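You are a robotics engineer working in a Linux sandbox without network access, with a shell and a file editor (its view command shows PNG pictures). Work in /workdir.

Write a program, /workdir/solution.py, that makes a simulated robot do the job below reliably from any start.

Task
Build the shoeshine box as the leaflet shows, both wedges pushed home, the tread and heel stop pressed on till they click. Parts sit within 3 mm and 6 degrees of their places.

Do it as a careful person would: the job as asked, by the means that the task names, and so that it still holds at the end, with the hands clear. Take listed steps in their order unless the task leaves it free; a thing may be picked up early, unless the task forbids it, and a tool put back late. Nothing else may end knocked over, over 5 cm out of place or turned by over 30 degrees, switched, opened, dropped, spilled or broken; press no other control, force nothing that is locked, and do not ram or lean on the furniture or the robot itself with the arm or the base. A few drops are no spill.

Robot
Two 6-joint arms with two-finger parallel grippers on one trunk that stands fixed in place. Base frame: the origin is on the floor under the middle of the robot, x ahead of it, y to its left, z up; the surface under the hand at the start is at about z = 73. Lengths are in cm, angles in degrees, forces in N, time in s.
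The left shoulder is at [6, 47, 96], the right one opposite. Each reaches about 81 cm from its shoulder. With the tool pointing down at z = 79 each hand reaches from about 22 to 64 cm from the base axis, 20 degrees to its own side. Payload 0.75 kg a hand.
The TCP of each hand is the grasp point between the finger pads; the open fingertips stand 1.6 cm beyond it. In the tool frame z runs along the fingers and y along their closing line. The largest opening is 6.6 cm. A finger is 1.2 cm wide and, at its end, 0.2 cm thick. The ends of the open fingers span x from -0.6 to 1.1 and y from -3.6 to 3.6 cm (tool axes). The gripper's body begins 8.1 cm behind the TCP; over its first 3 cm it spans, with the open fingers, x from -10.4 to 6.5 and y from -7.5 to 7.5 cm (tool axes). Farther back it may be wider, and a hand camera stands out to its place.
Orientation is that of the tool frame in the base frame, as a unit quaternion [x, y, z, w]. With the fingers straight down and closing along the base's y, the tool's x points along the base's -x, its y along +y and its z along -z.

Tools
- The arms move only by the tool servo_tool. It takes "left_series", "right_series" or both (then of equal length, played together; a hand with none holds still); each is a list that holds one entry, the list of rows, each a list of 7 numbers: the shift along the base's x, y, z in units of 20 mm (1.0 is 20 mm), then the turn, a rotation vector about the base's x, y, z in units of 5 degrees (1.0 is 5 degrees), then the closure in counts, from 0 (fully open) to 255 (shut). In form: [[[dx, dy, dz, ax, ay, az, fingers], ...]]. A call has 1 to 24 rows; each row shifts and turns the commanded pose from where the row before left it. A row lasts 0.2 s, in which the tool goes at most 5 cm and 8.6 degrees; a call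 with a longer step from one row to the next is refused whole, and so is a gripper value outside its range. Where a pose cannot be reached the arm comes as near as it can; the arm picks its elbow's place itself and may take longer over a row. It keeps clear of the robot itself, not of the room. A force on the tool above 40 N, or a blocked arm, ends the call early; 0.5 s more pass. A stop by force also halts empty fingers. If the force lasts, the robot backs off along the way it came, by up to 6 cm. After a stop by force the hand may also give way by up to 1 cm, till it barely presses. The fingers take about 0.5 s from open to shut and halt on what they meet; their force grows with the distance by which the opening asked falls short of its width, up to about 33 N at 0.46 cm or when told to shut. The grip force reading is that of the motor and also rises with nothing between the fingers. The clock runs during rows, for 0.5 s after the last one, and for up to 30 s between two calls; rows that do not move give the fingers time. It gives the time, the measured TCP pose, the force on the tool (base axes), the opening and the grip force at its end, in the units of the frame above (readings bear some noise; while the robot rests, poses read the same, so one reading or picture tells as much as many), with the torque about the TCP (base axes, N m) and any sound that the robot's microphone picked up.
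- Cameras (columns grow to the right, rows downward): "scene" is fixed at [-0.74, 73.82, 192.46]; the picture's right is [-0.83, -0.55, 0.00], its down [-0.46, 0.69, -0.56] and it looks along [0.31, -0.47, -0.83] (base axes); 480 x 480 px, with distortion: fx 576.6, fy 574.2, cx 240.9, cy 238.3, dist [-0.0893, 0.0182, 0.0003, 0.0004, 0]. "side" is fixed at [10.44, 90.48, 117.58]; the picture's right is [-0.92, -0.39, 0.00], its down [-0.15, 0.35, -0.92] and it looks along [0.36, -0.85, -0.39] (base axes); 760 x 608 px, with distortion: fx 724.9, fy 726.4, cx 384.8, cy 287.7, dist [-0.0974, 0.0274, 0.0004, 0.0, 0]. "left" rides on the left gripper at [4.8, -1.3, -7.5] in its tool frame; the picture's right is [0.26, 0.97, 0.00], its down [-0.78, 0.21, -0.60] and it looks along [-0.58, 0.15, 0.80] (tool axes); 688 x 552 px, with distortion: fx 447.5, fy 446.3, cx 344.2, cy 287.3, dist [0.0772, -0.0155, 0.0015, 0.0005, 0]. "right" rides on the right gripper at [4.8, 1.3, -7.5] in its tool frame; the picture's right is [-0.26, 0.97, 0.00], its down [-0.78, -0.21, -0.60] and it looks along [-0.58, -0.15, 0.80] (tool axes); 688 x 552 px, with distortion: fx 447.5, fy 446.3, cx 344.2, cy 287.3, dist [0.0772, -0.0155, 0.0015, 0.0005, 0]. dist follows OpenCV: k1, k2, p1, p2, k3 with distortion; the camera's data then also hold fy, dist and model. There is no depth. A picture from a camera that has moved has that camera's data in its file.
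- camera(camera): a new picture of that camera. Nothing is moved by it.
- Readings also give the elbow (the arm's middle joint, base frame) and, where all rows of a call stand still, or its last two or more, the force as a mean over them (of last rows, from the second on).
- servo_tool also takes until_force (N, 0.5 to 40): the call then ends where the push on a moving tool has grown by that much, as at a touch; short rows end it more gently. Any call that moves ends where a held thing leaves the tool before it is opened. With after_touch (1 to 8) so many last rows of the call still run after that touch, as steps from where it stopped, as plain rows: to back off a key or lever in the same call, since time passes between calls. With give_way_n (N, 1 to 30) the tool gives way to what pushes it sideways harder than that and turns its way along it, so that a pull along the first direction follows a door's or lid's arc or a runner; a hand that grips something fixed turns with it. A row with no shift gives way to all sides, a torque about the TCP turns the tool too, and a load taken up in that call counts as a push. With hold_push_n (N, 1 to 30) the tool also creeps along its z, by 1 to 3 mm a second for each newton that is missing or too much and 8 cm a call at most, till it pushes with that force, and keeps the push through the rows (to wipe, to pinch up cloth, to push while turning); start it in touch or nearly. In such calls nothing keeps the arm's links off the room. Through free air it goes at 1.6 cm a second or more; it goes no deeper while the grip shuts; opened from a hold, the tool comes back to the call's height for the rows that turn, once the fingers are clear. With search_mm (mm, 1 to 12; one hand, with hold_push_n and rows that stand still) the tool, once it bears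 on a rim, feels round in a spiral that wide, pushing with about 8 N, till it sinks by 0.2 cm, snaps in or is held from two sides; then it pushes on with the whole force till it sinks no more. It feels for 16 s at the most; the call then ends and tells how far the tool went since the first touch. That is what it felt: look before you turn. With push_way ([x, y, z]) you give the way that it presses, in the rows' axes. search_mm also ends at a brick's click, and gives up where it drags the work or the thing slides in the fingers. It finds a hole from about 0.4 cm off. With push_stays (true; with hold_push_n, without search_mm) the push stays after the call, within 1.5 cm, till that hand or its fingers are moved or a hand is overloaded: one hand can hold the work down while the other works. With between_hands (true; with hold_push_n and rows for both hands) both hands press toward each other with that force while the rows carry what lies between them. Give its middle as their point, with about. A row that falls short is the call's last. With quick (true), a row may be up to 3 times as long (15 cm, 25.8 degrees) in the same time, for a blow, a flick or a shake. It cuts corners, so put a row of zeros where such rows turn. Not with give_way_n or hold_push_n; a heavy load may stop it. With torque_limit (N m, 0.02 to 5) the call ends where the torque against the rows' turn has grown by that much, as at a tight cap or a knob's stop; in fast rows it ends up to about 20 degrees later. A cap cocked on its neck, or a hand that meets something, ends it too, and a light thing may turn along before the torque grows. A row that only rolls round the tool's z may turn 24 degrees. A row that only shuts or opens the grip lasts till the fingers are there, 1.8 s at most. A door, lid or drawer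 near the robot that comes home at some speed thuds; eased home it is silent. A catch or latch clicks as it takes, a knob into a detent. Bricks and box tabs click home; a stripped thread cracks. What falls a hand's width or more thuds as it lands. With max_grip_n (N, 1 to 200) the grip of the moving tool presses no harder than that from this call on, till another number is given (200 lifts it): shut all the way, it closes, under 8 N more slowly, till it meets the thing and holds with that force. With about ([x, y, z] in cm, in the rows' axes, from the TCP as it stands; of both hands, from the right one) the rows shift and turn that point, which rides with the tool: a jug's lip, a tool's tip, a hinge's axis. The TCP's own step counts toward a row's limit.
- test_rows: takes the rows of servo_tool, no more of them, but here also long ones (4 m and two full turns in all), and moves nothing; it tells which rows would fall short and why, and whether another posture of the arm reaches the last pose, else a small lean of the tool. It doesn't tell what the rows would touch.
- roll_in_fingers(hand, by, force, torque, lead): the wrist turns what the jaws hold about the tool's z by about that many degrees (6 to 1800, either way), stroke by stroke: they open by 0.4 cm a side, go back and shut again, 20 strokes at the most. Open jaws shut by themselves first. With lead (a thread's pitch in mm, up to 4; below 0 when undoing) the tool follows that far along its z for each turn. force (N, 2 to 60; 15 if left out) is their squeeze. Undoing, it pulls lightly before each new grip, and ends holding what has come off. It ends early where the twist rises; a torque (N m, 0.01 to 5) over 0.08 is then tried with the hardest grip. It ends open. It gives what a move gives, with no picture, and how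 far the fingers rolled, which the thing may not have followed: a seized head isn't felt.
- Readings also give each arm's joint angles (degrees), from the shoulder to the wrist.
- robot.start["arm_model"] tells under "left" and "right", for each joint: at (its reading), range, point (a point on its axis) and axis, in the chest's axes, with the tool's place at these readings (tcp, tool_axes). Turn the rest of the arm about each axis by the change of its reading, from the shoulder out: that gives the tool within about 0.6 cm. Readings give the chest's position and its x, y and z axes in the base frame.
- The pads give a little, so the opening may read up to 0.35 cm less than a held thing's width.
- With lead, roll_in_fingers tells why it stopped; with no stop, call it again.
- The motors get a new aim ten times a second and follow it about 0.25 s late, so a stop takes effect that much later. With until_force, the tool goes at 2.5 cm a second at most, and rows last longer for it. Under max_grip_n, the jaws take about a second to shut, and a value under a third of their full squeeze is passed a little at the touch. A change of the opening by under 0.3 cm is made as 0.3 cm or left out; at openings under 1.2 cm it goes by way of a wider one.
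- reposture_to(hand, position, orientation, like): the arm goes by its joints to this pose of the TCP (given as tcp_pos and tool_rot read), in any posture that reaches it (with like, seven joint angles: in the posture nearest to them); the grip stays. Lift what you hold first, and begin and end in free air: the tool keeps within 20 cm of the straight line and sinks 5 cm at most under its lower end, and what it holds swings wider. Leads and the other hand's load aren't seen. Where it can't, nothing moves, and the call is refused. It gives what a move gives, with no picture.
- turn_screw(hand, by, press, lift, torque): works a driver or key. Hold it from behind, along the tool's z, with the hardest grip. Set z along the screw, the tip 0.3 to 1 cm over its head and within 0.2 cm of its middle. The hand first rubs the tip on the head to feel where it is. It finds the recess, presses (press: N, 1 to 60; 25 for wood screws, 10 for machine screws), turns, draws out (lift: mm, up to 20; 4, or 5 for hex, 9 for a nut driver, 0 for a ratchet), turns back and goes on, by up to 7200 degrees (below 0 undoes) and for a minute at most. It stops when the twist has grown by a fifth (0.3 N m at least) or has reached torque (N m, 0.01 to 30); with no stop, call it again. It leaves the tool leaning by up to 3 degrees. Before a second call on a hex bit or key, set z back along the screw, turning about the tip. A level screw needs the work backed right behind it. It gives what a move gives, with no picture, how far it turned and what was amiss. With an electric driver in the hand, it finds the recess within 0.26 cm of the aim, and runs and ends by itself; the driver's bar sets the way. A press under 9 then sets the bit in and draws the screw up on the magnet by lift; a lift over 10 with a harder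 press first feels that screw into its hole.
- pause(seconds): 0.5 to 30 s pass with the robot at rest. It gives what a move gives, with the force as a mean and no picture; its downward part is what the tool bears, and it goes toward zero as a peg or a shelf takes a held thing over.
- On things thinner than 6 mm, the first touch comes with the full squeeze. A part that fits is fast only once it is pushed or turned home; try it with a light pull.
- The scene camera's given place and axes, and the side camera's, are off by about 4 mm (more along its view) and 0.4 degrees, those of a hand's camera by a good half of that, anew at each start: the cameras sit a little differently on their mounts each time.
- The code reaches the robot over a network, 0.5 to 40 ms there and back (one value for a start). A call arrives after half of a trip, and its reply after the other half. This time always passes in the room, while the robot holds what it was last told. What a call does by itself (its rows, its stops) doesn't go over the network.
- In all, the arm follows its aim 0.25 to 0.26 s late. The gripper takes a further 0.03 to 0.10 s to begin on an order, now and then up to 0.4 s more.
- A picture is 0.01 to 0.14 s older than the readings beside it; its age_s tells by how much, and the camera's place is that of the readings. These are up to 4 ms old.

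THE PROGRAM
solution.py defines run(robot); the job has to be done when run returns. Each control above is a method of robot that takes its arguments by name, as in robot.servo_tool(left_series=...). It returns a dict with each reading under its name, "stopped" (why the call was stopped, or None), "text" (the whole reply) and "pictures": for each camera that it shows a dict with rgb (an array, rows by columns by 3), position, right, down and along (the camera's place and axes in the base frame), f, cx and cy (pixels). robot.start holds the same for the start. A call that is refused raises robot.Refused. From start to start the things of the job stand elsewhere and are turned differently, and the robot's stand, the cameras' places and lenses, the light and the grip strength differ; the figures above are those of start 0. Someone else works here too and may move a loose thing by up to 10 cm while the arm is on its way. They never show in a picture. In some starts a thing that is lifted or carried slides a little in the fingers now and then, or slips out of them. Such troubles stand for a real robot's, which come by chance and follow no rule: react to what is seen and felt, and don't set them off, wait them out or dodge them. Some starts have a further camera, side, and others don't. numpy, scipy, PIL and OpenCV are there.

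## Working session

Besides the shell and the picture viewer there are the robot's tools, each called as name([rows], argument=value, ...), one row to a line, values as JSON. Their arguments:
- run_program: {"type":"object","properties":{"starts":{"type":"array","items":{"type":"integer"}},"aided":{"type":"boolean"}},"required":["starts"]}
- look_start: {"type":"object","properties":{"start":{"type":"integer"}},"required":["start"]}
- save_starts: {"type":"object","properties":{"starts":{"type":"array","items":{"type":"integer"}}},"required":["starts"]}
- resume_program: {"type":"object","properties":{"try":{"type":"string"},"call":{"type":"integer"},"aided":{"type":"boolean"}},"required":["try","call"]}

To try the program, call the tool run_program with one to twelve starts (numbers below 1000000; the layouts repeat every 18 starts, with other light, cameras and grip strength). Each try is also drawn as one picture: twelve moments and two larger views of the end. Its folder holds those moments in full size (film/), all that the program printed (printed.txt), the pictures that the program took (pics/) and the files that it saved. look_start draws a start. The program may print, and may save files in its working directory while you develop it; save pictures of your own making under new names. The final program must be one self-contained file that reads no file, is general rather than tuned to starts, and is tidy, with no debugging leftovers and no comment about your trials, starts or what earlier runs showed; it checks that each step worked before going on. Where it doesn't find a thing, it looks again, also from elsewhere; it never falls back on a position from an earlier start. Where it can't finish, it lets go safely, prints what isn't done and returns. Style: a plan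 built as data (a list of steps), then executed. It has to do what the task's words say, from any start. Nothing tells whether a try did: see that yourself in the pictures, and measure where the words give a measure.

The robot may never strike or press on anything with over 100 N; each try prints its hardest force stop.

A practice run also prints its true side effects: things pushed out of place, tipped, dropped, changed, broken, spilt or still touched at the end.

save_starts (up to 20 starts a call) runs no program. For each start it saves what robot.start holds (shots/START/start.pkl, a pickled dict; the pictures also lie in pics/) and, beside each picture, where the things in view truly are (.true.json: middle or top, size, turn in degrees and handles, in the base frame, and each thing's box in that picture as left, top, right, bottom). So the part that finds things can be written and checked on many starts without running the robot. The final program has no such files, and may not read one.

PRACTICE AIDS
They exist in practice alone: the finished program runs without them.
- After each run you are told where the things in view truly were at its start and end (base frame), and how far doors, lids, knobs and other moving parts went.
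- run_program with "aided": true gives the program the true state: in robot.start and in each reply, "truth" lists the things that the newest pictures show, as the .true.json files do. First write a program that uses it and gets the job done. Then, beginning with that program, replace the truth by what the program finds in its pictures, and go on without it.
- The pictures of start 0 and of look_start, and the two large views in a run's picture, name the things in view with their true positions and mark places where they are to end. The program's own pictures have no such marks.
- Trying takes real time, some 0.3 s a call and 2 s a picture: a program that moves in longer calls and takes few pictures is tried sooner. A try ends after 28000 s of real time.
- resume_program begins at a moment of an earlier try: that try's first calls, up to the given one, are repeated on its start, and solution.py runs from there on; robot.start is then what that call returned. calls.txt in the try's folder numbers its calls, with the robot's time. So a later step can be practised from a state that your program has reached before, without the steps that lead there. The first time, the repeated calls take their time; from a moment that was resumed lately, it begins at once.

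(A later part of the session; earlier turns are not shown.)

```bash
cd /workdir; cat dev/lab.py; cat /tmp/det2.py; cat dev/main.py dev/hooks.py dev/b.sh
```

```text
import os; os.environ['OMP_NUM_THREADS']=os.environ['OPENBLAS_NUM_THREADS']='1'
import glob, pickle, time, sys
_src=''.join(open(f).read() for f in sorted(glob.glob('/workdir/src/*.py')))
open('/tmp/_all.py','w').write(_src); exec(compile(_src,'/tmp/_all.py','exec'))
np.set_printoptions(precision=2,suppress=True,linewidth=170); cv2.setNumThreads(1)
def readlog(path):
    out=[]
    with open(path,'rb') as f:
        while True:
            try: out.append(pickle.load(f))
            except (EOFError,pickle.UnpicklingError): return out
def srun(s): return f"{'007' if s<9 else '008'}_start{s}"
def readq(r,h):
    q=Linkage(h).solve(frame(Rotation.from_quat(r[h+'_tool_rot']).as_matrix(),r[h+'_tcp_pos']))
    return np.array(r[h+'_joint angles'])[[0,1,3,4,5,6]] if np.isnan(q).any() else q
ZERO={h:Linkage(h) for h in SIDES}
def load(run,cal=ZERO):
    L=readlog(f'/workdir/runs/{run}/log.pkl'); V=[]; last=L[0][2]; truth={}
    for n,kw,r in L:
        if 'left_tcp_pos' in r: last=r
        for t in r.get('truth',[]): truth.setdefault((t['name'],tuple(np.round(np.array(t['centre'])/1.0))),t)
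        for c,p in r['pictures'].items():
            if c in SIDES and n!='start':
                p=dict(p,rgb=cv2.imdecode(p['rgb'],1)[...,::-1].copy()); V.append(View(c,p,{h:(readq(last,h),last[h+'_opening']) for h in SIDES},cal))
    return V,list(truth.values())
NAMES={'box floor':FLOOR,'red side board':SIDE,'divider':DIVIDER,'end board':END,'bridge board':BRIDGE,'red wedge':WEDGE,'pillar':PILLAR,'footrest':FOOTREST,'brass heel stop':HEEL,'rubber tread':TREAD,'board stand':RACK,'fittings board':TRAY}
def true_things(truth):
    out=[]
    for t in truth:
        k=NAMES.get(t['name'])
        if k is None: continue
        R=turn(Z,t['yaw'])@(turn(X,t['tilt']) if k is HEEL else np.eye(3)); p=np.array(t['centre'])-R@k.middle
        if k in(RACK,TRAY): p=np.r_[t['centre'][:2],73]
        th=Thing(k,frame(R,p)); th.truth=t; out.append(th)
    return out
def overlay(v,things,scale=1,others=None,gamma=1):
    im=cv2.resize((255*(v.rgb[...,::-1]/255)**gamma).astype(np.uint8),None,fx=scale,fy=scale,interpolation=cv2.INTER_CUBIC)
    for t in things:
        P=outline(v,t,others or things,2000)[0]
        for u in v.project(P)[0]: cv2.circle(im,tuple(int(round(a)) for a in (u+.5)*scale-.5),0 if scale<2 else 1,(0,255,0) if t.kind.colour!='grey' else (255,0,255),-1)
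    return im
def sheet(ims,cols,scale=1,path='/tmp/a.png'):
    H=max(i.shape[0] for i in ims); W=max(i.shape[1] for i in ims)
    ims=[cv2.copyMakeBorder(i,0,H-i.shape[0],0,W-i.shape[1],0) for i in ims]
    if scale!=1: ims=[cv2.resize(i,None,fx=scale,fy=scale,interpolation=cv2.INTER_AREA if scale<1 else cv2.INTER_CUBIC) for i in ims]
    while len(ims)%cols: ims.append(ims[0]*0)
    cv2.imwrite(path,np.vstack([np.hstack(ims[k:k+cols]) for k in range(0,len(ims),cols)]))
exec(open('/workdir/dev/logw.py').read()); exec(open('/workdir/dev/hooks.py').read())
def runviews(run,cal,first=0):
    """call number -> View"""
    L=readlog(f'/workdir/runs/{run}/log.pkl'); V={}; last=L[0][2]
    for i,(n,kw,r) in enumerate(L):
        if 'left_tcp_pos' in r: last=r
        for c,p in r['pictures'].items():
            if c in SIDES and n!='start':
                p=dict(p,rgb=cv2.imdecode(p['rgb'],1)[...,::-1].copy()); V[i+first]=View(c,p,{h:(readq(last,h),last[h+'_opening']) for h in SIDES},cal)
    return V
def fingers(v,im,scale=1):
    for h,a in v.arms.items():
        for s in (1,-1):
            P=carry(a.tool,(finger_points(np.linspace(1.6,-3.9,12))+Y*a.opening/2)*(1,s,1)); u,ok=v.project(P)
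            for p in u[ok]: cv2.circle(im,tuple(int(round(b)) for b in (p+.5)*scale-.5),1,(0,255,255),-1)
    return im
def crop(v,im,point,r,scale=1):
    u=((v.project(np.array([point]))[0][0]+.5)*scale).astype(int); r=int(r*scale); im=cv2.copyMakeBorder(im,2*r+900,2*r+900,2*r+900,2*r+900,0); u+=2*r+900
    return im[u[1]-r:u[1]+r,u[0]-r:u[0]+r]
def survey_of(s,which=1):
    c0,c1,pairs,poses=pickle.load(open(f'/tmp/cal{s}.pkl','rb')); cal=linkages((c0,c1)[which]); V,truth=load(srun(s),cal); T=true_things(truth)
    for t,(k,p) in zip(T,poses): t.pose=p
    return V,T,cal,pairs
def aims_of(L):
    """call number -> {side: commanded pose}, where it is known"""
    aim={h:None for h in SIDES}; out={}
    for i,(n,kw,r) in enumerate(L):
        if n=='reposture_to': aim[kw['hand']]=frame(Rotation.from_quat(kw['orientation']).as_matrix(),kw['position'])
        if n=='servo_tool':
            for h in SIDES:
                if h+'_series' in kw and aim[h] is not None:
                    for row in kw[h+'_series'][0]: aim[h]=nudged(aim[h],np.array(row[:6])*ROW_UNITS)
                    if r['stopped'] or any('out of reach' in k for k in r): aim[h]=None
            out[i]=dict(aim)
    return out
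def ck(run,call):
    ns=sorted(int(os.path.basename(f)[2:-4]) for f in glob.glob(f'/workdir/runs/{run}/ck*.pkl')); n=max(k for k in ns if k<=call)
    return restore(f'/workdir/runs/{run}/ck{n}.pkl')[0]
_LOGS={}
def logof(run):
    if run not in _LOGS: _LOGS[run]=readlog(f'/workdir/runs/{run}/log.pkl')
    return _LOGS[run]
def views(run,cal,a,b,first=0):
    L=logof(run); V={}; last=L[0][2]
    for i,(n,kw,r) in enumerate(L):
        if 'left_tcp_pos' in r: last=r
        if a<=i+first<=b and n=='camera':
            for c,p in r['pictures'].items():
                p=dict(p,rgb=cv2.imdecode(p['rgb'],1)[...,::-1].copy()); V[i+first]=View(c,p,{h:(readq(last,h),last[h+'_opening']) for h in SIDES},cal)
    return V
def track(run,name,a,b,first=0,side=None,tol=0.25):
    old=[]
    for i,(n,kw,r) in enumerate(logof(run)):
        if a<=i+first<=b and n=='camera':
            for t in r.get('truth',[]):
                key=np.r_[t['centre'],t['yaw']/8,t['tilt']/8]
                if name in t['name'] and not any(np.abs(key-o).max()<tol for o in old[-8:]):
                    old.append(key); print(i+first,t['name'],t['centre'],t['yaw'],t['tilt'])
def label(im,s):
    im=im.copy(); cv2.putText(im,str(s),(5,28),0,1.0,(0,0,255),2); return im
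def rectify(v,pose,xs,zs,y,s=60,g=0.75):
    x=np.arange(*xs,1/s); z=np.arange(zs[1],zs[0],-1/s)
    G=np.stack(np.broadcast_arrays(x[None],y,z[:,None]),-1)
    im=sample(v.rgb,v.project(carry(pose,G.reshape(-1,3)))[0].reshape(len(z),len(x),2))[...,::-1]
    return (255*(im/255)**g).astype(np.uint8).copy()
exec(open('/workdir/dev/lab.py').read())
note=lambda *a:None
def err(t,T):
    best=(99,99)
    for o in T:
        if o.kind is t.kind:
            e=(np.linalg.norm(t.middle-o.middle),min(apart(t.pose@tw,o.pose)[1] for tw in t.kind.twins))
            if e[0]+abs(e[1])/10<best[0]+abs(best[1])/10: best=e
    return best
for s in eval(sys.argv[1]):
    cal={h:Linkage(h) for h in SIDES}; V,truth=load(srun(s),cal); T=true_things(truth); t0=time.process_time()
    shop=object.__new__(Workshop); shop.scene=Scene(); shop.rig=types.SimpleNamespace(calibration=cal)
    shop.understand(V); known=shop.scene.things
    E=[(t.kind.name,*np.round(err(t,T),2).tolist()) for t in known]
    print(s,len(known),'t %.0f'%(time.process_time()-t0),[e for e in E if e[1]>.9 or abs(e[2])>8],[k.name for k in KINDS.values() if k.colour and sum(t.kind is k for t in known)<k.count],flush=True)
    pickle.dump([(t.kind.name,t.pose) for t in known],open(f'/tmp/det{s}.pkl','wb'))
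    S=shop.scene.surroundings; pickle.dump((S.edge,S.top,S.field),open(f'/tmp/sur{s}.pkl','wb'))
_Workshop=Workshop
def run(robot):
    shop,label=begin(robot,globals().get('RESUME'))
    try:
        execute(shop); checkpoint(shop,'end')
        withdraw(shop)
        import resource; print('rss',resource.getrusage(0).ru_maxrss//1024,'NOT DONE',[s.name for s in PLAN if not s.done(shop)])
    except Exception: traceback.print_exc(file=sys.stdout)
import types, io, os, traceback
NAMES={'box floor':FLOOR,'red side board':SIDE,'divider':DIVIDER,'end board':END,'bridge board':BRIDGE,'red wedge':WEDGE,'pillar':PILLAR,'footrest':FOOTREST,'brass heel stop':HEEL,'rubber tread':TREAD,'board stand':RACK,'fittings board':TRAY}
def true_things(truth):
    out=[]
    for t in truth:
        k=NAMES.get(t['name'])
        if k is None: continue
        R=turn(Z,t['yaw']+180*(k is WEDGE))@(turn(Z,90)@turn(X,t['tilt']) if k is HEEL else np.eye(3)); p=np.array(t['centre'])-R@k.middle
        if k in(RACK,TRAY): p=np.r_[t['centre'][:2],73]
        out.append(Thing(k,frame(R,p))); out[-1].truth=t
    return out
KINDS={k.name:k for k in list(globals().values()) if isinstance(k,Kind)}
CLASSES={k:v for k,v in list(globals().items()) if isinstance(v,type) and v.__module__==__name__}
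SEATID={id(q):'S%d%s'%(i,k.name) for k,qs in SEATS.items() for i,q in enumerate(qs)}
class P(pickle.Pickler):
    def persistent_id(s,o):
        if isinstance(o,Kind): return 'K'+o.name
        if isinstance(o,Log): return 'R'
        if isinstance(o,np.ndarray) and id(o) in SEATID: return SEATID[id(o)]
        if isinstance(o,type) and CLASSES.get(o.__name__) is o: return 'C'+o.__name__
    def reducer_override(s,o):
        if CLASSES.get(type(o).__name__) is type(o) and not isinstance(o,(Kind,Log)): return (object.__new__,(type(o),),{k:(v if k!='rgb' else np.zeros(v.shape[:2]+(0,),np.uint8)) for k,v in o.__dict__.items() if k not in('reply','open_pixels')})
        return NotImplemented
class U(pickle.Unpickler):
    def persistent_load(s,i): return SEATS[KINDS[i[2:]]][int(i[1])] if i[0]=='S' else KINDS[i[1:]] if i[0]=='K' else CLASSES[i[1:]] if i[0]=='C' else s.robot
LOG=[None]
def note(*w):
    r=LOG[0]; print('%4d'%(r.n if r else 0),*[round(float(a),2) if isinstance(a,(float,np.floating)) else a for a in w])
def checkpoint(shop,label):
    n=LOG[0].n; note('==== checkpoint',label,'clock',shop.rig.reply['clock'],'cpu %.0f'%time.process_time())
    with open(f'ck{n}.pkl','wb') as f: P(f).dump((shop,label))
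def restore(path,robot=None):
    u=U(open(path,'rb')); u.robot=robot; shop,label=u.load(); [a.__dict__.setdefault('tries',0) for a in shop.arms]
    if 'table' not in shop.__dict__:
        shop.table=t=object.__new__(Table); t.white=shop.white; t.edge=min(shop.scene.surroundings.edge,30) if shop.scene.surroundings else 14; t.end=-70
    return shop,label
def begin(robot,resume=None):
    sys.stdout=open('out.txt','w',buffering=1); LOG[0]=r=Log(robot)
    if not resume: return Workshop(r),None
    run,n=resume; shop,label=restore(f'/workdir/runs/{run}/ck{n}.pkl',r); r.n=n; shop.rig.call('pause',seconds=0.5)
    return shop,label
# usage: b.sh "python statements for /tmp/opt.py"
cd /workdir; echo -e "$1" > /tmp/opt.py; python dev/build.py dev/logw.py dev/hooks.py dev/main.py /tmp/opt.py
```

```bash
cd /workdir; cp -r src /tmp/src_ctx14; cat > /tmp/e1.py <<'EOF'
exec(open('/tmp/ed.py').read())
block('25','def remoteness(points, origin):','def hunt_by_colour','''def remoteness(points, origins):
    """How much less believable it is that a thing which was at one of the origins is now at the points."""
    ways = [np.linalg.norm((points - origin)[..., :2], axis=-1) for origin in origins]
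    return 0.008 * np.maximum(np.min(ways, 0) - 15, 0) if ways else 0


''')
s=open('/workdir/src/25_finding.py').read()
import re
a=s.index('def hunt_by_colour')
s=s[:a]+re.sub(r'\borigin\b','origins',s[a:])
open('/workdir/src/25_finding.py','w').write(s)
sub('25','''    tries, origins = [(belief + 0.07, things) for belief, things in tries], hint[0].middle if hint else None
''','''    tries = [(belief + 0.07, things) for belief, things in tries]
    origins = [thing.middle for thing in [*(hint or wrong)[:1], *(t for t in known if t.kind is TRAY and kind in SMALL_KINDS)]]
''')
EOF
python /tmp/e1.py; grep -n "origin" src/*.py
cat > /tmp/sv.py <<'EOF'
exec(open('/workdir/dev/lab.py').read())
note=lambda *a:None
for run in sys.argv[1:]:
    t0=time.process_time()
    cal={h:Linkage(h) for h in SIDES}; V=list(views(run,cal,0,56).values())
    truth={}
    for n,kw,r in logof(run)[:57]:
        for t in r.get('truth',[]): truth.setdefault((t['name'],tuple(np.round(np.array(t['centre'])/1.0))),t)
    T=true_things(list(truth.values()))
    shop=object.__new__(Workshop); shop.scene=Scene(); shop.rig=types.SimpleNamespace(calibration=cal)
    shop.understand(V); known=shop.scene.things
    def err(t):
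        return min([(round(float(np.linalg.norm(t.middle-o.middle)),2)) for o in T if o.kind is t.kind] or [99])
    print(run,len(known),'t %.0f'%(time.process_time()-t0),[(t.kind.name,err(t)) for t in known if err(t)>0.9],'edge %.1f %.1f'%(shop.table.edge,shop.table.end),[k.name for k in KINDS.values() if k.colour and sum(t.kind is k for t in known)<k.count],flush=True)
    _LOGS.clear()
EOF
(python /tmp/sv.py 026_start66 026_start64 026_start65 026_start68 > /tmp/sv1.txt 2>&1 &); python /tmp/sv.py 026_start67 026_start69 026_start70 026_start71 ; cat /tmp/sv1.txt
```

```text
src/00_geometry.py:79:    """The pose after a shift (first three) and a turn about its own origin (last three), in base axes."""
src/10_parts.py:126:        """The pose with this turn in which it lies at a height, its middle over the origin."""
src/25_finding.py:107:def remoteness(points, origins):
src/25_finding.py:108:    """How much less believable it is that a thing which was at one of the origins is now at the points."""
src/25_finding.py:109:    ways = [np.linalg.norm((points - origin)[..., :2], axis=-1) for origin in origins]
src/25_finding.py:113:def hunt_by_colour(atlas, things, free, heights, origins):
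src/25_finding.py:129:        return within - 0.8 * without - remoteness(poses[..., :3, 3], origins)
src/25_finding.py:276:def anywhere(views, atlas, bodies, known, free, heights, origins):
src/25_finding.py:283:                 if kind.colour == "grey" else hunt_by_colour(atlas, alike, free, heights, origins))
src/25_finding.py:297:                belief -= remoteness(things[0].middle, origins)
src/25_finding.py:322:    origins = [thing.middle for thing in [*(hint or wrong)[:1], *(t for t in known if t.kind is TRAY and kind in SMALL_KINDS)]]
src/25_finding.py:323:    tries.append(anywhere(views, atlas, bodies, known, free, [0, 1.4] if free else [0], origins))
src/25_finding.py:325:        tops = [thing.skin[:, 2].max() - TABLE for thing in known if np.min(remoteness(thing.skin, origins)) == 0]
src/25_finding.py:330:                belief, things = anywhere(views, atlas, ways, known, free, heights, origins)
src/40_planning.py:47:    """Grasps that are given for a part as it lies rolled over, with its origin so high over the table."""
026_start67 17 t 75 [] edge 29.6 -41.2 []
026_start69 17 t 110 [] edge 19.7 -40.6 []
026_start66 17 t 111 [('tread', 0.96)] edge 19.4 -56.2 []Traceback (most recent call last):
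  File "/tmp/sv.py", line 5, in <module>
    cal={h:Linkage(h) for h in SIDES}; V=list(views(run,cal,0,56).values())
                                              ~~~~~^^^^^^^^^^^^^^
  File "<string>", line 91, in views
  File "<string>", line 88, in logof
  File "<string>", line 8, in readlog
FileNotFoundError: [Errno 2] No such file or directory: '/workdir/runs/026_start70/log.pkl'
```

```bash
cd /workdir; cat src/55_making_room.py; cat src/40_planning.py | head -170
```

```text
# ---------------------------------------------------------------- moving loose parts about

AWKWARD, EASY_ENOUGH, HARD, HOPELESS, EXTRA_MOVE = 8, 16, 32, 90, 10
PUT_DOWN = {
    END: [(0, 0, 0, 4), (90, 0, 0, 8)], SIDE: [(0, 0, 0, 0), (90, 0, 0, 8)], DIVIDER: [(0, 0, 0, 0), (90, 0, 0, 8)],
    WEDGE: [(0, 0, 0, 0)] * 4 + [(roll, tilt, 0, 3) for roll in (0, 90, -90) for tilt in (-20, 20)],
    PILLAR: [(0, 0, 0, 0), (90, 0, 0, 5)],
    TREAD: [(0, 0, 0, 3)] * 2 + [(0, 0, -72, 6), (0, 0, 72, 6)],
    HEEL: [(90, 0, 0, 0), (90, 22, 0, 2), (180, 0, 0, 0)],
}
cheapness = itemgetter(0)


def transfer_costs(shop, arm, kind, pose, shifts, things, choices=None):
    """For each grasp, the cost of holding a part in a pose, and the twin of that pose in which it is least."""
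    poses = pose @ kind.twins
    costs = hold_costs(shop.scene, arm, choices or GRASPS[kind], poses, shifts, things)
    return costs.min(0), poses[costs.argmin(0)]


@dataclass
class Transfer:
    """A way to move a part: the poses in which the grasp takes it and gives it."""
    cost: float = np.inf
    arm: Arm = None
    grasp: Grasp = None
    start: np.ndarray = None
    end: np.ndarray = None


def best_transfer(shop, part, pose, shifts, around=None):
    """The cheapest way to bring a part to a pose, with these things around."""
    kind, best = part.kind, Transfer()
    around = shop.scene.but(part) if around is None else around
    legs = ((part.pose, [LIFT * Z], around + [part]), (pose, shifts, around + [Thing(kind, pose)]))
    for arm in shop.arms:
        rough = sum(transfer_costs(shop, arm, kind, p, s, None)[0] for p, s, _ in legs) + [g.cost for g in GRASPS[kind]]
        choices = [GRASPS[kind][k] for k in np.argsort(rough)[:2400 // len(kind.twins)] if rough[k] < best.cost]
        if choices:
            (taking, starts), (giving, ends) = (transfer_costs(shop, arm, kind, *leg, choices) for leg in legs)
            costs = taking + giving + [grasp.cost for grasp in choices]
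            g = costs.argmin()
            if costs[g] < best.cost:
                best = Transfer(costs[g], arm, choices[g], starts[g], ends[g])
    return best


def pick_up(shop, part, transfer, pose):
    """Takes a part, and names its pose so that the transfer ends with it in this pose."""
    part.pose = transfer.start
    note(" grasp", transfer.arm.side, part.kind.name, transfer.cost, transfer.grasp.width, (transfer.start @ transfer.grasp.pose)[:3, 2], (transfer.end @ transfer.grasp.pose)[:3, 2], transfer.arm.solve(transfer.end @ transfer.grasp.pose))
    shop.take(transfer.arm, part, transfer.grasp)
    twin = inverse(transfer.end) @ pose
    part.pose, transfer.arm.grasp = part.pose @ twin, transfer.arm.grasp @ twin


def gap_between(things, others):
    skin = np.vstack([thing.skin for thing in things])
    return min((other.distance(skin).min() for other in others), default=np.inf)


def free_places(shop, part):
    """Poses in which a part can be let go safely and out of the way, the poses that it settles into, and costs.

    The table of put-downs gives the roll that it settles into, its tilts from that about x and y, and a cost.
    """
    kind, random, count = part.kind, np.random.default_rng(0), 12000
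    others = shop.scene.but(part) + [ghost for ghost in shop.reserved if ghost.kind is not kind]
    ways = PUT_DOWN.get(kind, [(0, 0, 0, 0)])
    rests = np.array([[kind.resting(turn(Y, y) @ turn(X, roll + x)), kind.resting(turn(X, roll))] for roll, x, y, _ in ways])
    picks, some_yaws = random.integers(len(ways), size=count), 90 * random.integers(0, 4, count)
    spots = at(*random.uniform((23, -50), (62, 45), (count, 2)).T, 0,
               np.where(np.arange(count) % 2, random.uniform(0, 360, count), some_yaws))
    poses, settled, dislike = spots @ rests[picks, 0], spots @ rests[picks, 1], np.array(ways)[picks, 3]
    points = carry(settled, np.vstack([kind.skin[::len(kind.skin) // 20 + 1], kind.hull[::len(kind.hull) // 24 + 1]]))
    plan, surroundings = table_plan(others), shop.scene.surroundings
    gap = plan(points).min(1)
    kept = np.flatnonzero((gap > 1.3) & (table_plan([], surroundings.top)(points).min(1) > 0.3))[:500]
    points = carry(settled[kept], np.vstack([kind.skin, (kind.skin + kind.middle) / 2]))
    gap[kept] = plan(points).min(1)
    kept = kept[(gap[kept] > 1.3) & (surroundings.distance(points).min(1) > 1)]
    stands = [Thing(kind, tray.pose @ at(-4.5, -4, 2.4, yaw)) for tray in shop.scene.of(TRAY) if kind is TREAD
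              for yaw in (0, 20, 70, 90, 110, 160)]
    own = np.reshape([thing.pose for thing in stands + shop.reserved if thing.kind is kind and gap_between(
        [thing], [other for other in others if other.kind is not TRAY]) > 0.7], (-1, 4, 4))
    return (np.vstack([poses[kept], own]), np.vstack([settled[kept], own]),
            np.r_[dislike[kept] + 1.2 * np.maximum(4 - gap[kept], 0), np.zeros(len(own))])


def rough_costs(shop, kind, places, leg):
    """For each place, about what it costs to move a part between there and the pose of a leg."""
    totals = [np.full(len(places), np.inf)]
    for arm in shop.arms:
        costs = transfer_costs(shop, arm, kind, *leg)[0] + [grasp.cost for grasp in GRASPS[kind]]
        kept = [g for g in np.argsort(costs)[:70] if np.isfinite(costs[g])]
        for twin in kind.twins[::len(kind.twins) // 8 + 1] if kept and len(places) else ():
            held = hold_costs(shop.scene, arm, [GRASPS[kind][g] for g in kept], places @ twin, [])
            totals.append((held + costs[kept]).min(1))
    return np.min(totals, 0)


def detour_costs(shop, kind, places, settled, costs, leg):
    """For each place, what it costs to bring a part from there to the pose of a leg, by way of up to two more places."""
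    def table(arm, poses):
        return np.array([transfer_costs(shop, arm, kind, pose, [3 * Z], leg[2] + [Thing(kind, pose)])[0] for pose in poses])

    own = np.array([grasp.cost for grasp in GRASPS[kind]])
    taking = np.array([table(arm, settled) + own for arm in shop.arms])
    giving, tilted = taking - own, (places != settled).any((1, 2))
    if tilted.any():
        giving[:, tilted] = [table(arm, places[tilted]) for arm in shop.arms]
    onward = last = np.array([transfer_costs(shop, arm, kind, *leg)[0] for arm in shop.arms])
    for _ in range(2):
        rests = (taking + onward[:, None]).min((0, 2))
        onward = np.minimum(last, (giving + (EXTRA_MOVE + costs + rests)[:, None]).min(1))
    return (taking + onward[:, None]).min((0, 2))


def best_stop(shop, part, pose, shifts, then, waiting):
    """The best place to put a part down, such that it can be brought from there to a pose with things then around.

    It is kept away from the waiting parts. Returns the whole cost, the transfer there, and the poses in which
    the part is let go and settles.
    """
    kind, (places, settled, costs) = part.kind, free_places(shop, part)
    if waiting and len(places):
        costs = costs + 2 * np.maximum(6 - table_plan(waiting)(carry(settled, kind.hull)).min(1), 0)
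    firsts = costs + rough_costs(shop, kind, places, (part.pose, [LIFT * Z], shop.scene.things))

    def search(seconds, exact):
        best, rough = (np.inf, None, None, None), firsts + seconds
        for tries in range(min(len(places), 100)):
            k = rough.argmin()
            if not rough[k] < best[0] - 1 or (tries > 24 and best[1]):
                break
            first = best_transfer(shop, part, places[k], [3 * Z])
            if first.arm:
                whole = costs[k] + first.cost + exact(Thing(kind, settled[k]), seconds[k])
                best = min(best, (whole, first, places[k], settled[k]), key=cheapness)
            unlike = np.abs(places - places[k])[:, :3].max((1, 2))
            rough += 3 * (unlike < 1.2) + (unlike < 5) * (not first.arm)
            rough[k] = np.inf
        return best

    leg = (pose, shifts, then)
    straight = search(rough_costs(shop, kind, settled, leg), lambda there, _: best_transfer(shop, there, *leg).cost)
    if straight[0] < HARD or np.isinf(firsts).all():
        return straight
    rarity = np.unique(places[:, 2, :3].round(2), axis=0, return_inverse=True, return_counts=True)
    some = np.argsort(np.random.default_rng(0).random(len(places)) * rarity[2][rarity[1].ravel()] * (1 + costs))[:130]
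    detours = np.full(len(places), HOPELESS - 30.0)
    detours[some] = np.minimum(detour_costs(shop, kind, places[some], settled[some], costs[some], leg), detours[some])
    roundabout = search(detours, lambda there, cost: cost + min(taking_cost(shop, there, then), 30))
    return min(straight, roundabout, key=cheapness)


def put_away(shop, arm):
    """Sets down what an arm holds, on the best free place that it reaches with the grasp that it has."""
    part, scene = arm.held, shop.scene
    places, _, cramped = free_places(shop, part)
    poses, cramped = (places[:, None] @ part.kind.twins).reshape(-1, 4, 4), np.repeat(cramped, len(part.kind.twins))
    held = [arm.hold]
    costs = hold_costs(scene, arm, held, poses, [])[:, 0] + cramped + np.linalg.norm(poses[:, :3, 3] - part.middle, axis=1) / 10
    some = np.argsort(costs)[:100]
    costs = costs[some] + hold_costs(scene, arm, held, poses[some], [], scene.but(part))[:, 0]
    if np.isinf(costs.min(initial=np.inf)):
        raise Trouble(f"there is no place to put the {part.kind.name} down")
    shop.set_down(arm, poses[some[costs.argmin()]])


def empty_hands(shop, but=None):
    for arm in shop.arms:
        if arm.held and arm is not but:
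            put_away(shop, arm)


def first_touch(part, point, way):
    line = point - np.arange(part.kind.reach, 0, -0.05)[:, None] * way
    return line[np.argmax(part.distance(line) < 0.05)]


def best_rake(shop, part):
    """The best way to slide a part into the open, by a push from behind or with the fingertips on top of it.

    Returns the arm, its pose at the touch, the way it comes, the shift, and the small parts that are in the way.
    """
    small = [other for other in shop.loose(*SMALL_KINDS) if other is not part and other not in lying_on(shop, part)]
    solid, firm = shop.scene.but(part, *small, *lying_on(shop, part)), table_plan([], shop.scene.surroundings.top)
    across = part.pose[:3, 1] if abs(part.pose[2, 1]) < 0.7 else part.pose[:3, 2]
    ways = [unit(across * (s, s, 0)) for s in (1, -1)] if part.kind.reach > 5 else turn(Z, np.arange(0, 360, 30)) @ X
    options, best = [], (np.inf,)
    for way, far in itertools.product(ways, (1.5, 2.2, 3, 4.5, 6, 9, 13)):
        moved = [Thing(part.kind, shifted(part.pose, way * far * k / 3)) for k in (1, 2, 3)]
        if gap_between(moved, solid) > min(0.5, gap_between([part], solid) - 0.1) and firm(moved[-1].middle) > min(2, firm(part.middle) - 0.4):
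            hit = [other for other in small if gap_between(moved, [other]) < min(0.5, gap_between([part], [other]) - 0.1)]
            short = Thing(part.kind, shifted(part.pose, way * (far - 0.6)))
            after = max(taking_cost(shop, there, solid + [other for other in small if other not in hit]) for there in (short, moved[-1]))
            options.append((after + far / 3 + 4 * len(hit), way, far, hit))
    for cost, way, far, hit in sorted(options, key=cheapness):
        touches = [(first_touch(part, np.r_[part.middle[:2], part.skin[:, 2].min() + 0.6], way), way, 0)]
        if part.kind.reach > 5 and np.ptp(part.skin[:, 2]) < 2:
            touches.append((first_touch(part, part.middle, -Z), -Z, 5))
        for arm, (point, coming, dislike) in itertools.product(shop.arms, touches):
            if cost + dislike < best[0]:
                poke, pose = best_poke(shop.scene, arm, part, point, coming, way * far)
                best = min(best, (cost + dislike + poke, arm, pose, coming, way * far, hit), key=cheapness)
    return best[1:]


def rake(shop, part, arm, pose, coming, shift):
    note(" rake", part.kind.name, arm.side, coming, shift)
    rig, start, riders = shop.rig, shifted(pose, -1.2 * coming), lying_on(shop, part)
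    pressed, stroke = shifted(pose, 0.3 * coming * Z), shift - 0.8 * coming[2] * unit(shift)
    rig.grip(arm, 0)
    shop.travel(arm, backed(start))
    rig.settle(arm, start, within=(0.2, 0.2, 0.12), step=0.7)
    rig.follow(arm, np.vstack([rig.line(arm, pressed, 0.3), rig.line(arm, shifted(pressed, stroke), 0.3, pressed)]), dwell=2)
    note("  raked", twist_to(shifted(pressed, shift), arm.tool), rig.reply[arm.side + "_wrist_force"])
    rig.slide(arm, shifted(arm.tool, -0.9 * coming), 0.4)
    rig.slide(arm, backed(arm.tool), 0.8)
    for thing in [part, *riders]:
        thing.pose = shifted(thing.pose, shift)


def lying_on(shop, thing):
    return [other for other in shop.loose() if other is not thing and other.middle[2] > thing.middle[2] + 0.2
            and gap_between([other], [thing]) < 0.3]


def taking_cost(shop, part, around):
    return min(transfer_costs(shop, arm, part.kind, part.pose, [LIFT * Z], around + [part])[0].min() for arm in shop.arms)


def hindrance(shop, part, waiting):
    """A loose neighbour that keeps the hands from a part, if there is one."""
    near = [other for other in shop.loose(*SMALL_KINDS, FOOTREST, BRIDGE)
            if other not in (part, *waiting) and gap_between([other], [part]) < 8]
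    near.sort(key=lambda other: gap_between([other], [part]) + other.kind.reach / 5)
    now, alone = (min(taking_cost(shop, part, shop.scene.but(part, *gone)), 30) for gone in ([], near))
    if alone > now - 1:
        return None
    without = [taking_cost(shop, part, shop.scene.but(part, other)) for other in near]
    return near[np.argmin(without)] if min(without) < now - 1 else max(
        near, key=lambda other: taking_cost(shop, part, shop.scene.but(part, *near) + [other]))


def loosen(shop, part, waiting=()):
    """Makes one move that helps the hands to get at a part: takes a neighbour away, or rakes the part out."""
    neighbour = hindrance(shop, part, waiting)
    suffices = neighbour and neighbour.kind.reach <= part.kind.reach and taking_cost(shop, part, []) < AWKWARD
    push = None if suffices else best_rake(shop, part)
    if push and not push[-1]:
        rake(shop, part, *push[:-1])
        shop.inspect(part, 5)
    elif push or neighbour:
        move_aside(shop, push[-1][0] if push else neighbour, (*waiting, part))
    else:
        raise Trouble(f"no hand gets at the {part.kind.name}")


def draw_rack_out(shop, part):
    """Slides the rack a little, once at most, if a board in it stands too near the robot to be taken well."""
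    rack = shop.scene.of(RACK)[0]
    way, riders = rack.pose[:3, 1], lying_on(shop, rack)
    shift = 2.5 * way
    if shop.rack_drawn or part not in riders:
        return
    if taking_cost(shop, part, []) < taking_cost(shop, Thing(part.kind, shifted(part.pose, shift)), []) + 5:
        return
    moved, others = Thing(RACK, shifted(rack.pose, shift)), shop.scene.but(rack, *riders)
    cheek = carry(rack.pose, np.array([0, CHEEKS[-8][0], 2.2]))
    cost, pose, arm = min(((*best_poke(shop.scene, arm, rack, cheek, way, shift), arm) for arm in shop.arms), key=cheapness)
    note(" rack", cost, gap_between([moved], others))
    if np.isfinite(cost) and gap_between([moved], others) > 0.2:
        shop.rack_drawn = True
        rake(shop, rack, arm, pose, way, shift)
        shop.inspect(part, 3)


def bring_within_reach(shop, part, pose, shifts, then=None, waiting=()):
    """Uncovers a part and moves it about till one grasp can bring it to a pose. Returns that transfer.

    Given the things that will stand around then, the part is only put in a good place for that.
    """
    if part in waiting:
        raise Trouble(f"the {part.kind.name} is hemmed in")
    for other in lying_on(shop, part):
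        move_aside(shop, other, (*waiting, part))
    shop.inspect(part)
    draw_rack_out(shop, part)
    for moves in range(7):
        direct = Transfer() if then else best_transfer(shop, part, pose, shifts)
        if direct.cost < EASY_ENOUGH:
            return direct
        cost, transfer, place, settled = best_stop(shop, part, pose, shifts, then or shop.scene.but(part), waiting)
        note(" direct", direct.cost, "stop", cost, place is not None and place[:3, 3])
        if direct.cost < cost + 4:
            return direct
        if not transfer:
            loosen(shop, part, waiting)
            continue
        pick_up(shop, part, transfer, place)
        shop.set_down(transfer.arm, place)
        part.pose = settled
        shop.inspect(part, 3)
        if then and (cost < HOPELESS or moves > 1):
            return None
    raise Trouble(f"no grasp takes the {part.kind.name} where it has to go")


# ---------------------------------------------------------------- ways to hold the parts

PAD = np.array([0.22, 0.0, 0.8])
TIP_CORNERS = np.array([(-0.35, 0, TIP), (0.8, 0, TIP)])
LEANS = np.arange(-60, 61, 7.5)


@dataclass
class Grasp:
    pose: np.ndarray
    width: float
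    opening: float
    cost: float
    rise: float = 1.0


def pointing(way, closing, pad, lowest=None):
    """The tool pose with its pads' middle at a point, or raised from there till its fingertips end at a height."""
    way = unit(way - (way @ closing) * closing)
    pose = frame(np.c_[np.cross(closing, way), closing, way], pad)
    pose[:3, 3] -= pose[:3, :3] @ PAD
    if lowest is not None:
        pose[2, 3] += lowest - carry(pose, TIP_CORNERS)[:, 2].min()
    return pose


def grasps(closing, width, pads, lowest=None, leans=LEANS, gap=0.8, cost=0.0):
    """Grasps across one width at each pad point (x, y, z, cost), with every lean and both ways round."""
    return [Grasp(pointing(turn(closing, lean) @ -Z, sign * closing, pad[:3], lowest), width,
                  min(width + 2 * gap, WIDEST), cost + pad[3])
            for pad in pads for lean in leans for sign in (1, -1)]


def spaced(offsets, height, cost_per_cm):
    return [(x, 0, height, abs(x) * cost_per_cm) for x in offsets]


def nipping(closing, width, middle, depth, cost=0.0):
    """Grasps from all round that end with the fingertips a little beyond a point."""
    choices = grasps(closing, width, [(*middle, 0)], leans=np.arange(-180, 180, 7.5), cost=cost)
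    return [Grasp(g.pose @ at(z=PAD[2] - TIP + depth), g.width, g.opening, g.cost) for g in choices]


def laid_over(height, choices, roll=90):
    """Grasps that are given for a part as it lies rolled over, with its origin so high over the table."""
    return [replace(grasp, pose=frame(turn(X, -roll)) @ at(z=-height) @ grasp.pose) for grasp in choices]


def by_strips(width, middle, along, gap):
    """Grasps for a board that lies flat, across the strip between a notch and its end."""
    choices = grasps(X, width, [(x, -along, 0, 0) for x in (-middle, middle)], 0.1, LEANS[1:-1], gap, 6)
    return [replace(grasp, rise=0.0) for grasp in choices]


GRASPS = {
    END: grasps(X, 3.0, [(0, 0, 15.6, 0)], leans=LEANS[1:-1]) + grasps(X, 3.0, [(0, 0, 15.6, 3)], leans=(-60, 60))
    + grasps(Y, 1.2, [(0, 0, 14.4, 0), (0, 0, 11.5, 0.5)])
    + laid_over(0.6, by_strips(1.3, 7.35, 5.4, 0.2) + grasps(X, 3.0, [(0, -15.2, 0, 0)], 0.1, cost=12)),
    SIDE: grasps(Y, 0.9, spaced((0, -1.5, 1.5, -6.5, 6.5), 5.4, 0.4))
    + grasps(Y, 0.9, spaced((0, -6.5, 6.5), 6.15, 0.4), gap=0.45, cost=2) + laid_over(0.45, by_strips(1.84, 13.08, 1.8, 0.35)),
    DIVIDER: grasps(Y, 0.9, spaced((0, -2, 2, -3.5, 3.5), 5.4, 0.3)) + laid_over(0.45, by_strips(1.3, 7.35, 1.8, 0.2)),
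    BRIDGE: grasps(Y, 5.5, spaced((0, -1.5, 1.5, -3, 3), 0, 1), lowest=0.2),
    WEDGE: grasps(Y, 1.0, [(-2.3, 0, 0, 0), (-0.8, 0, 0, 0)], lowest=0.2)
    + grasps(X, 5.6, [(0, 0, 0, 0)], lowest=0.15, leans=LEANS[4:-4], cost=4)
    + nipping(X, 5.6, (0, 0, 0.4), 0.1, 8) + nipping(X, 5.6, (0, 0, 0.4), -0.1, 10),
    PILLAR: nipping(Y, 3.0, (0, 0, 2.2), 0.9) + nipping(Y, 3.0, (0, 0, 2.9), 0.7, 1),
    FOOTREST: grasps(Y, 4.0, [(-1.0, 0, 0, 0)], lowest=0.18),
    TREAD: grasps(Y, 4.4, [(0, 0, 0, 0)], lowest=0.1) + grasps(Y, 4.4, [(0, 0, 0, 0)], lowest=0.3, gap=0.4, cost=3)
    + grasps(X, 6.2, [(0, 0, 0, 0)], lowest=0.1, cost=5) + nipping(X, 6.2, (0, 0, 0.35), 0.5, 12)
    + laid_over(0.8, grasps(Y, 4.4, [(0, 0, 0, 0)], 0.1, cost=3), 180),
    HEEL: nipping(X, 4.0, (0, 0, 0.8), 0.3) + nipping(X, 4.0, (0, 0, 0.85), 0.0, 2) + nipping(Y, 1.4, (0, 0, 0.7), 0.45, 1)
    + laid_over(0.7, grasps(Y, 1.4, [(0, -0.7, 0, 0)], 0.3, LEANS[6:-6], cost=5)),
}
STRIP_GRASPS = [grasp for tilt in (0, -12, 12) for grasp in grasps(
    turn(Y, tilt) @ X, 1.84, [(x, y, 0, abs(y) / 4) for x in (-13.08, 13.08) for y in (0, -2, 2)],
    0.55, LEANS[2:-2:2], 0.35, abs(tilt) / 4)]


# ---------------------------------------------------------------- room to move

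PARK = np.array([-5, -25, 110, 0, 90, 0.0])
EASY_LOW, EASY_HIGH = np.array([-100, -50, 58, -90, 35, -150]), np.array([100, 45, 130, 90, 105, 150])
HARD_LOW, HARD_HIGH = np.array([-120, -75, 30, -150, 14, -168]), np.array([120, 64, 152, 150, 119, 168])
FAR, SHUNNED = 4.0, 25
LOW_SPOTS = np.array([(-0.35, 0, TIP, 0.04), (0.8, 0, TIP, 0.04), (5.5, 0, -8.0, 1.85), (-9.6, 0, -11.2, 3.25)])
POKES = np.array([turn(Z, a) @ turn(Y, 180 - lean) @ turn(Z, roll)
                  for lean in (0, 15, 30, 45) for a in range(0, 360, 20 if lean else 360) for roll in range(0, 360, 20)])


def strain(q):
    """How near joint angles come to the arm's limits: 0 when easy, endless when beyond them."""
    over = np.maximum((EASY_LOW - q) / (EASY_LOW - HARD_LOW), (q - EASY_HIGH) / (HARD_HIGH - EASY_HIGH)).clip(0)
    return np.where((over <= 1).all(-1), 4 * (over ** 2).sum(-1), np.inf)


def placed(poses, balls):
    centres = carry(poses, balls[..., :3])
    return np.concatenate([centres, np.broadcast_to(balls[..., 3:], centres.shape[:-1] + (1,))], -1)


def specks(points):
    return np.c_[points, np.zeros(len(points))]


def ball_gap(balls, others):
    gaps = np.linalg.norm(balls[..., None, :3] - others[:, :3], axis=-1) - balls[..., None, 3] - others[:, 3]
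    return gaps.min((-1, -2))


def gap_to_base(arm, balls):
    level = np.linalg.norm((balls[..., :3] - arm.linkage.shoulder)[..., :2], axis=-1) - 8.5
    return (np.hypot(level.clip(0), (balls[..., 2] - 97).clip(0)) + level.clip(None, 0) - balls[..., 3]).min(-1)


def crowding(arm, q, opening):
    """How far the hand, where the robot takes it to be, comes into the room that the robot keeps round its body."""
    hand = placed(arm.nominal.forward(q), hand_balls(arm.side, opening))
    fingers = hand[..., :-len(HAND_BALLS), :3]
    slab = STAND.distance(fingers.reshape(-1, 3)).reshape(fingers.shape[:-1]).min(-1)
    return np.maximum(0.9 - slab, (3.5 - gap_to_base(arm, hand)) / 3).clip(0)


class Scene:
    """The things that have been found, whatever else stands about, and the tool poses that have led to trouble."""

    def __init__(self):
        self.things, self.surroundings, self.shunned = [], None, []

    def of(self, *kinds):
        return [thing for thing in self.things if thing.kind in kinds]

    def but(self, *things):
        return [thing for thing in self.things if thing not in things]

    def gaps(self, balls, things):
        """For each set of balls, the least gap to the things, the surroundings, the robot's stand and the table."""
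        centres, radii = balls[..., :3].reshape(-1, 3), balls[..., 3].ravel()
        gap = np.minimum(centres[:, 2] - radii - TABLE, FAR)
        low, high = centres.min(0) - radii.max() - FAR, centres.max(0) + radii.max() + FAR
        for thing in [STAND, *things]:
            if (thing.middle + thing.kind.reach > low).all() and (thing.middle - thing.kind.reach < high).all():
                local = carry(inverse(thing.pose), centres)
                near = (np.abs(local - thing.kind.middle) - thing.kind.half).max(1) - radii < gap
                gap[near] = np.minimum(gap[near], thing.kind.distance(local[near]) - radii[near])
        if self.surroundings is not None:
            gap = np.minimum(gap, self.surroundings.distance(centres) - radii)
        return gap.reshape(balls.shape[:-1]).min(-1)

    def room(self, arm, path, opening, things, load=None):
        """The gap round an arm, and round a load given as balls in the tool frame, at each of a path's postures."""
        tools = arm.linkage.forward(path)
        hand = placed(tools, hand_balls(arm.side, opening))
        parts = [hand, link_balls(arm.linkage, path)] + ([] if load is None else [placed(tools, load)])
        return np.minimum(self.gaps(np.concatenate(parts, -2), things), gap_to_base(arm, hand))


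def bulk(arm, q):
    """Balls that take in a whole arm, with its fingers and what they hold, for keeping the arms apart."""
    extra = [(0, 0, -4.5, 5.5), (0, 0, -0.5, 4)]
    if arm.held:
        skin = carry(arm.grasp, arm.held.kind.skin)
        extra += [(*point, 2) for point in skin[np.unique(np.round(skin / 3), axis=0, return_index=True)[1]]]
    hand = np.vstack([HAND_BALLS * (1, SIDES[arm.side], 1, 1), extra])
    return np.concatenate([placed(arm.linkage.forward(q), hand), link_balls(arm.linkage, q)], -2)


def stepped(arm, stops, pace=1.0):
    """A path that runs through joint angles in short steps."""
```

```bash
cd /workdir; cat /tmp/sv1.txt; ls runs | grep 026; df -h /workdir | tail -1; du -sh runs; (python /tmp/det2.py "[0,3,5,12]" > /tmp/d1.txt 2>&1 &) ; python /tmp/det2.py "[9,14,17,7]"; sleep 20; cat /tmp/d1.txt
```

```text
026_start66 17 t 111 [('tread', 0.96)] edge 19.4 -56.2 []
026_start64 17 t 80 [] edge 24.5 -45.7 []
026_start63
026_start64
026_start65
026_start66
026_start67
026_start69
026_start71
026_start72
026_start73
/dev/vda        252G   16G   66G  19% /
14G	runs
9 17 t 102 [('heel stop', 0.06, 177.47)] []
14 17 t 83 [('heel stop', 0.85, 179.47)] []
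17 17 t 92 [('tread', 0.3, 14.99), ('heel stop', 0.4, 179.57)] []
7 17 t 128 [('fittings board', 0.97, 0.82), ('tread', 0.59, 29.98), ('pillar', 0.95, 0.48), ('wedge', 0.93, 0.65), ('heel stop', 0.71, 129.74)] []
0 17 t 89 [('tread', 0.13, 20.23)] []
3 17 t 78 [('heel stop', 0.24, 179.53)] []
5 17 t 81 [('side board', 0.95, 0.86), ('divider', 0.94, 0.74), ('end board', 0.95, 0.77), ('end board', 1.0, 0.7)] []
12 17 t 94 [('tread', 0.57, 38.11), ('heel stop', 0.5, 173.28)] []
```

```bash
cd /workdir; bash dev/b.sh "PATIENCE=4"; python -c "import ast;ast.parse(open('solution.py').read())"; tail -5 solution.py; rm -rf runs/00[2-6]_* runs/009_* runs/01[1-4]_* 2>/dev/null
```

```text
        import resource; print('rss',resource.getrusage(0).ru_maxrss//1024,'NOT DONE',[s.name for s in PLAN if not s.done(shop)])
    except Exception: traceback.print_exc(file=sys.stdout)


PATIENCE=4
```

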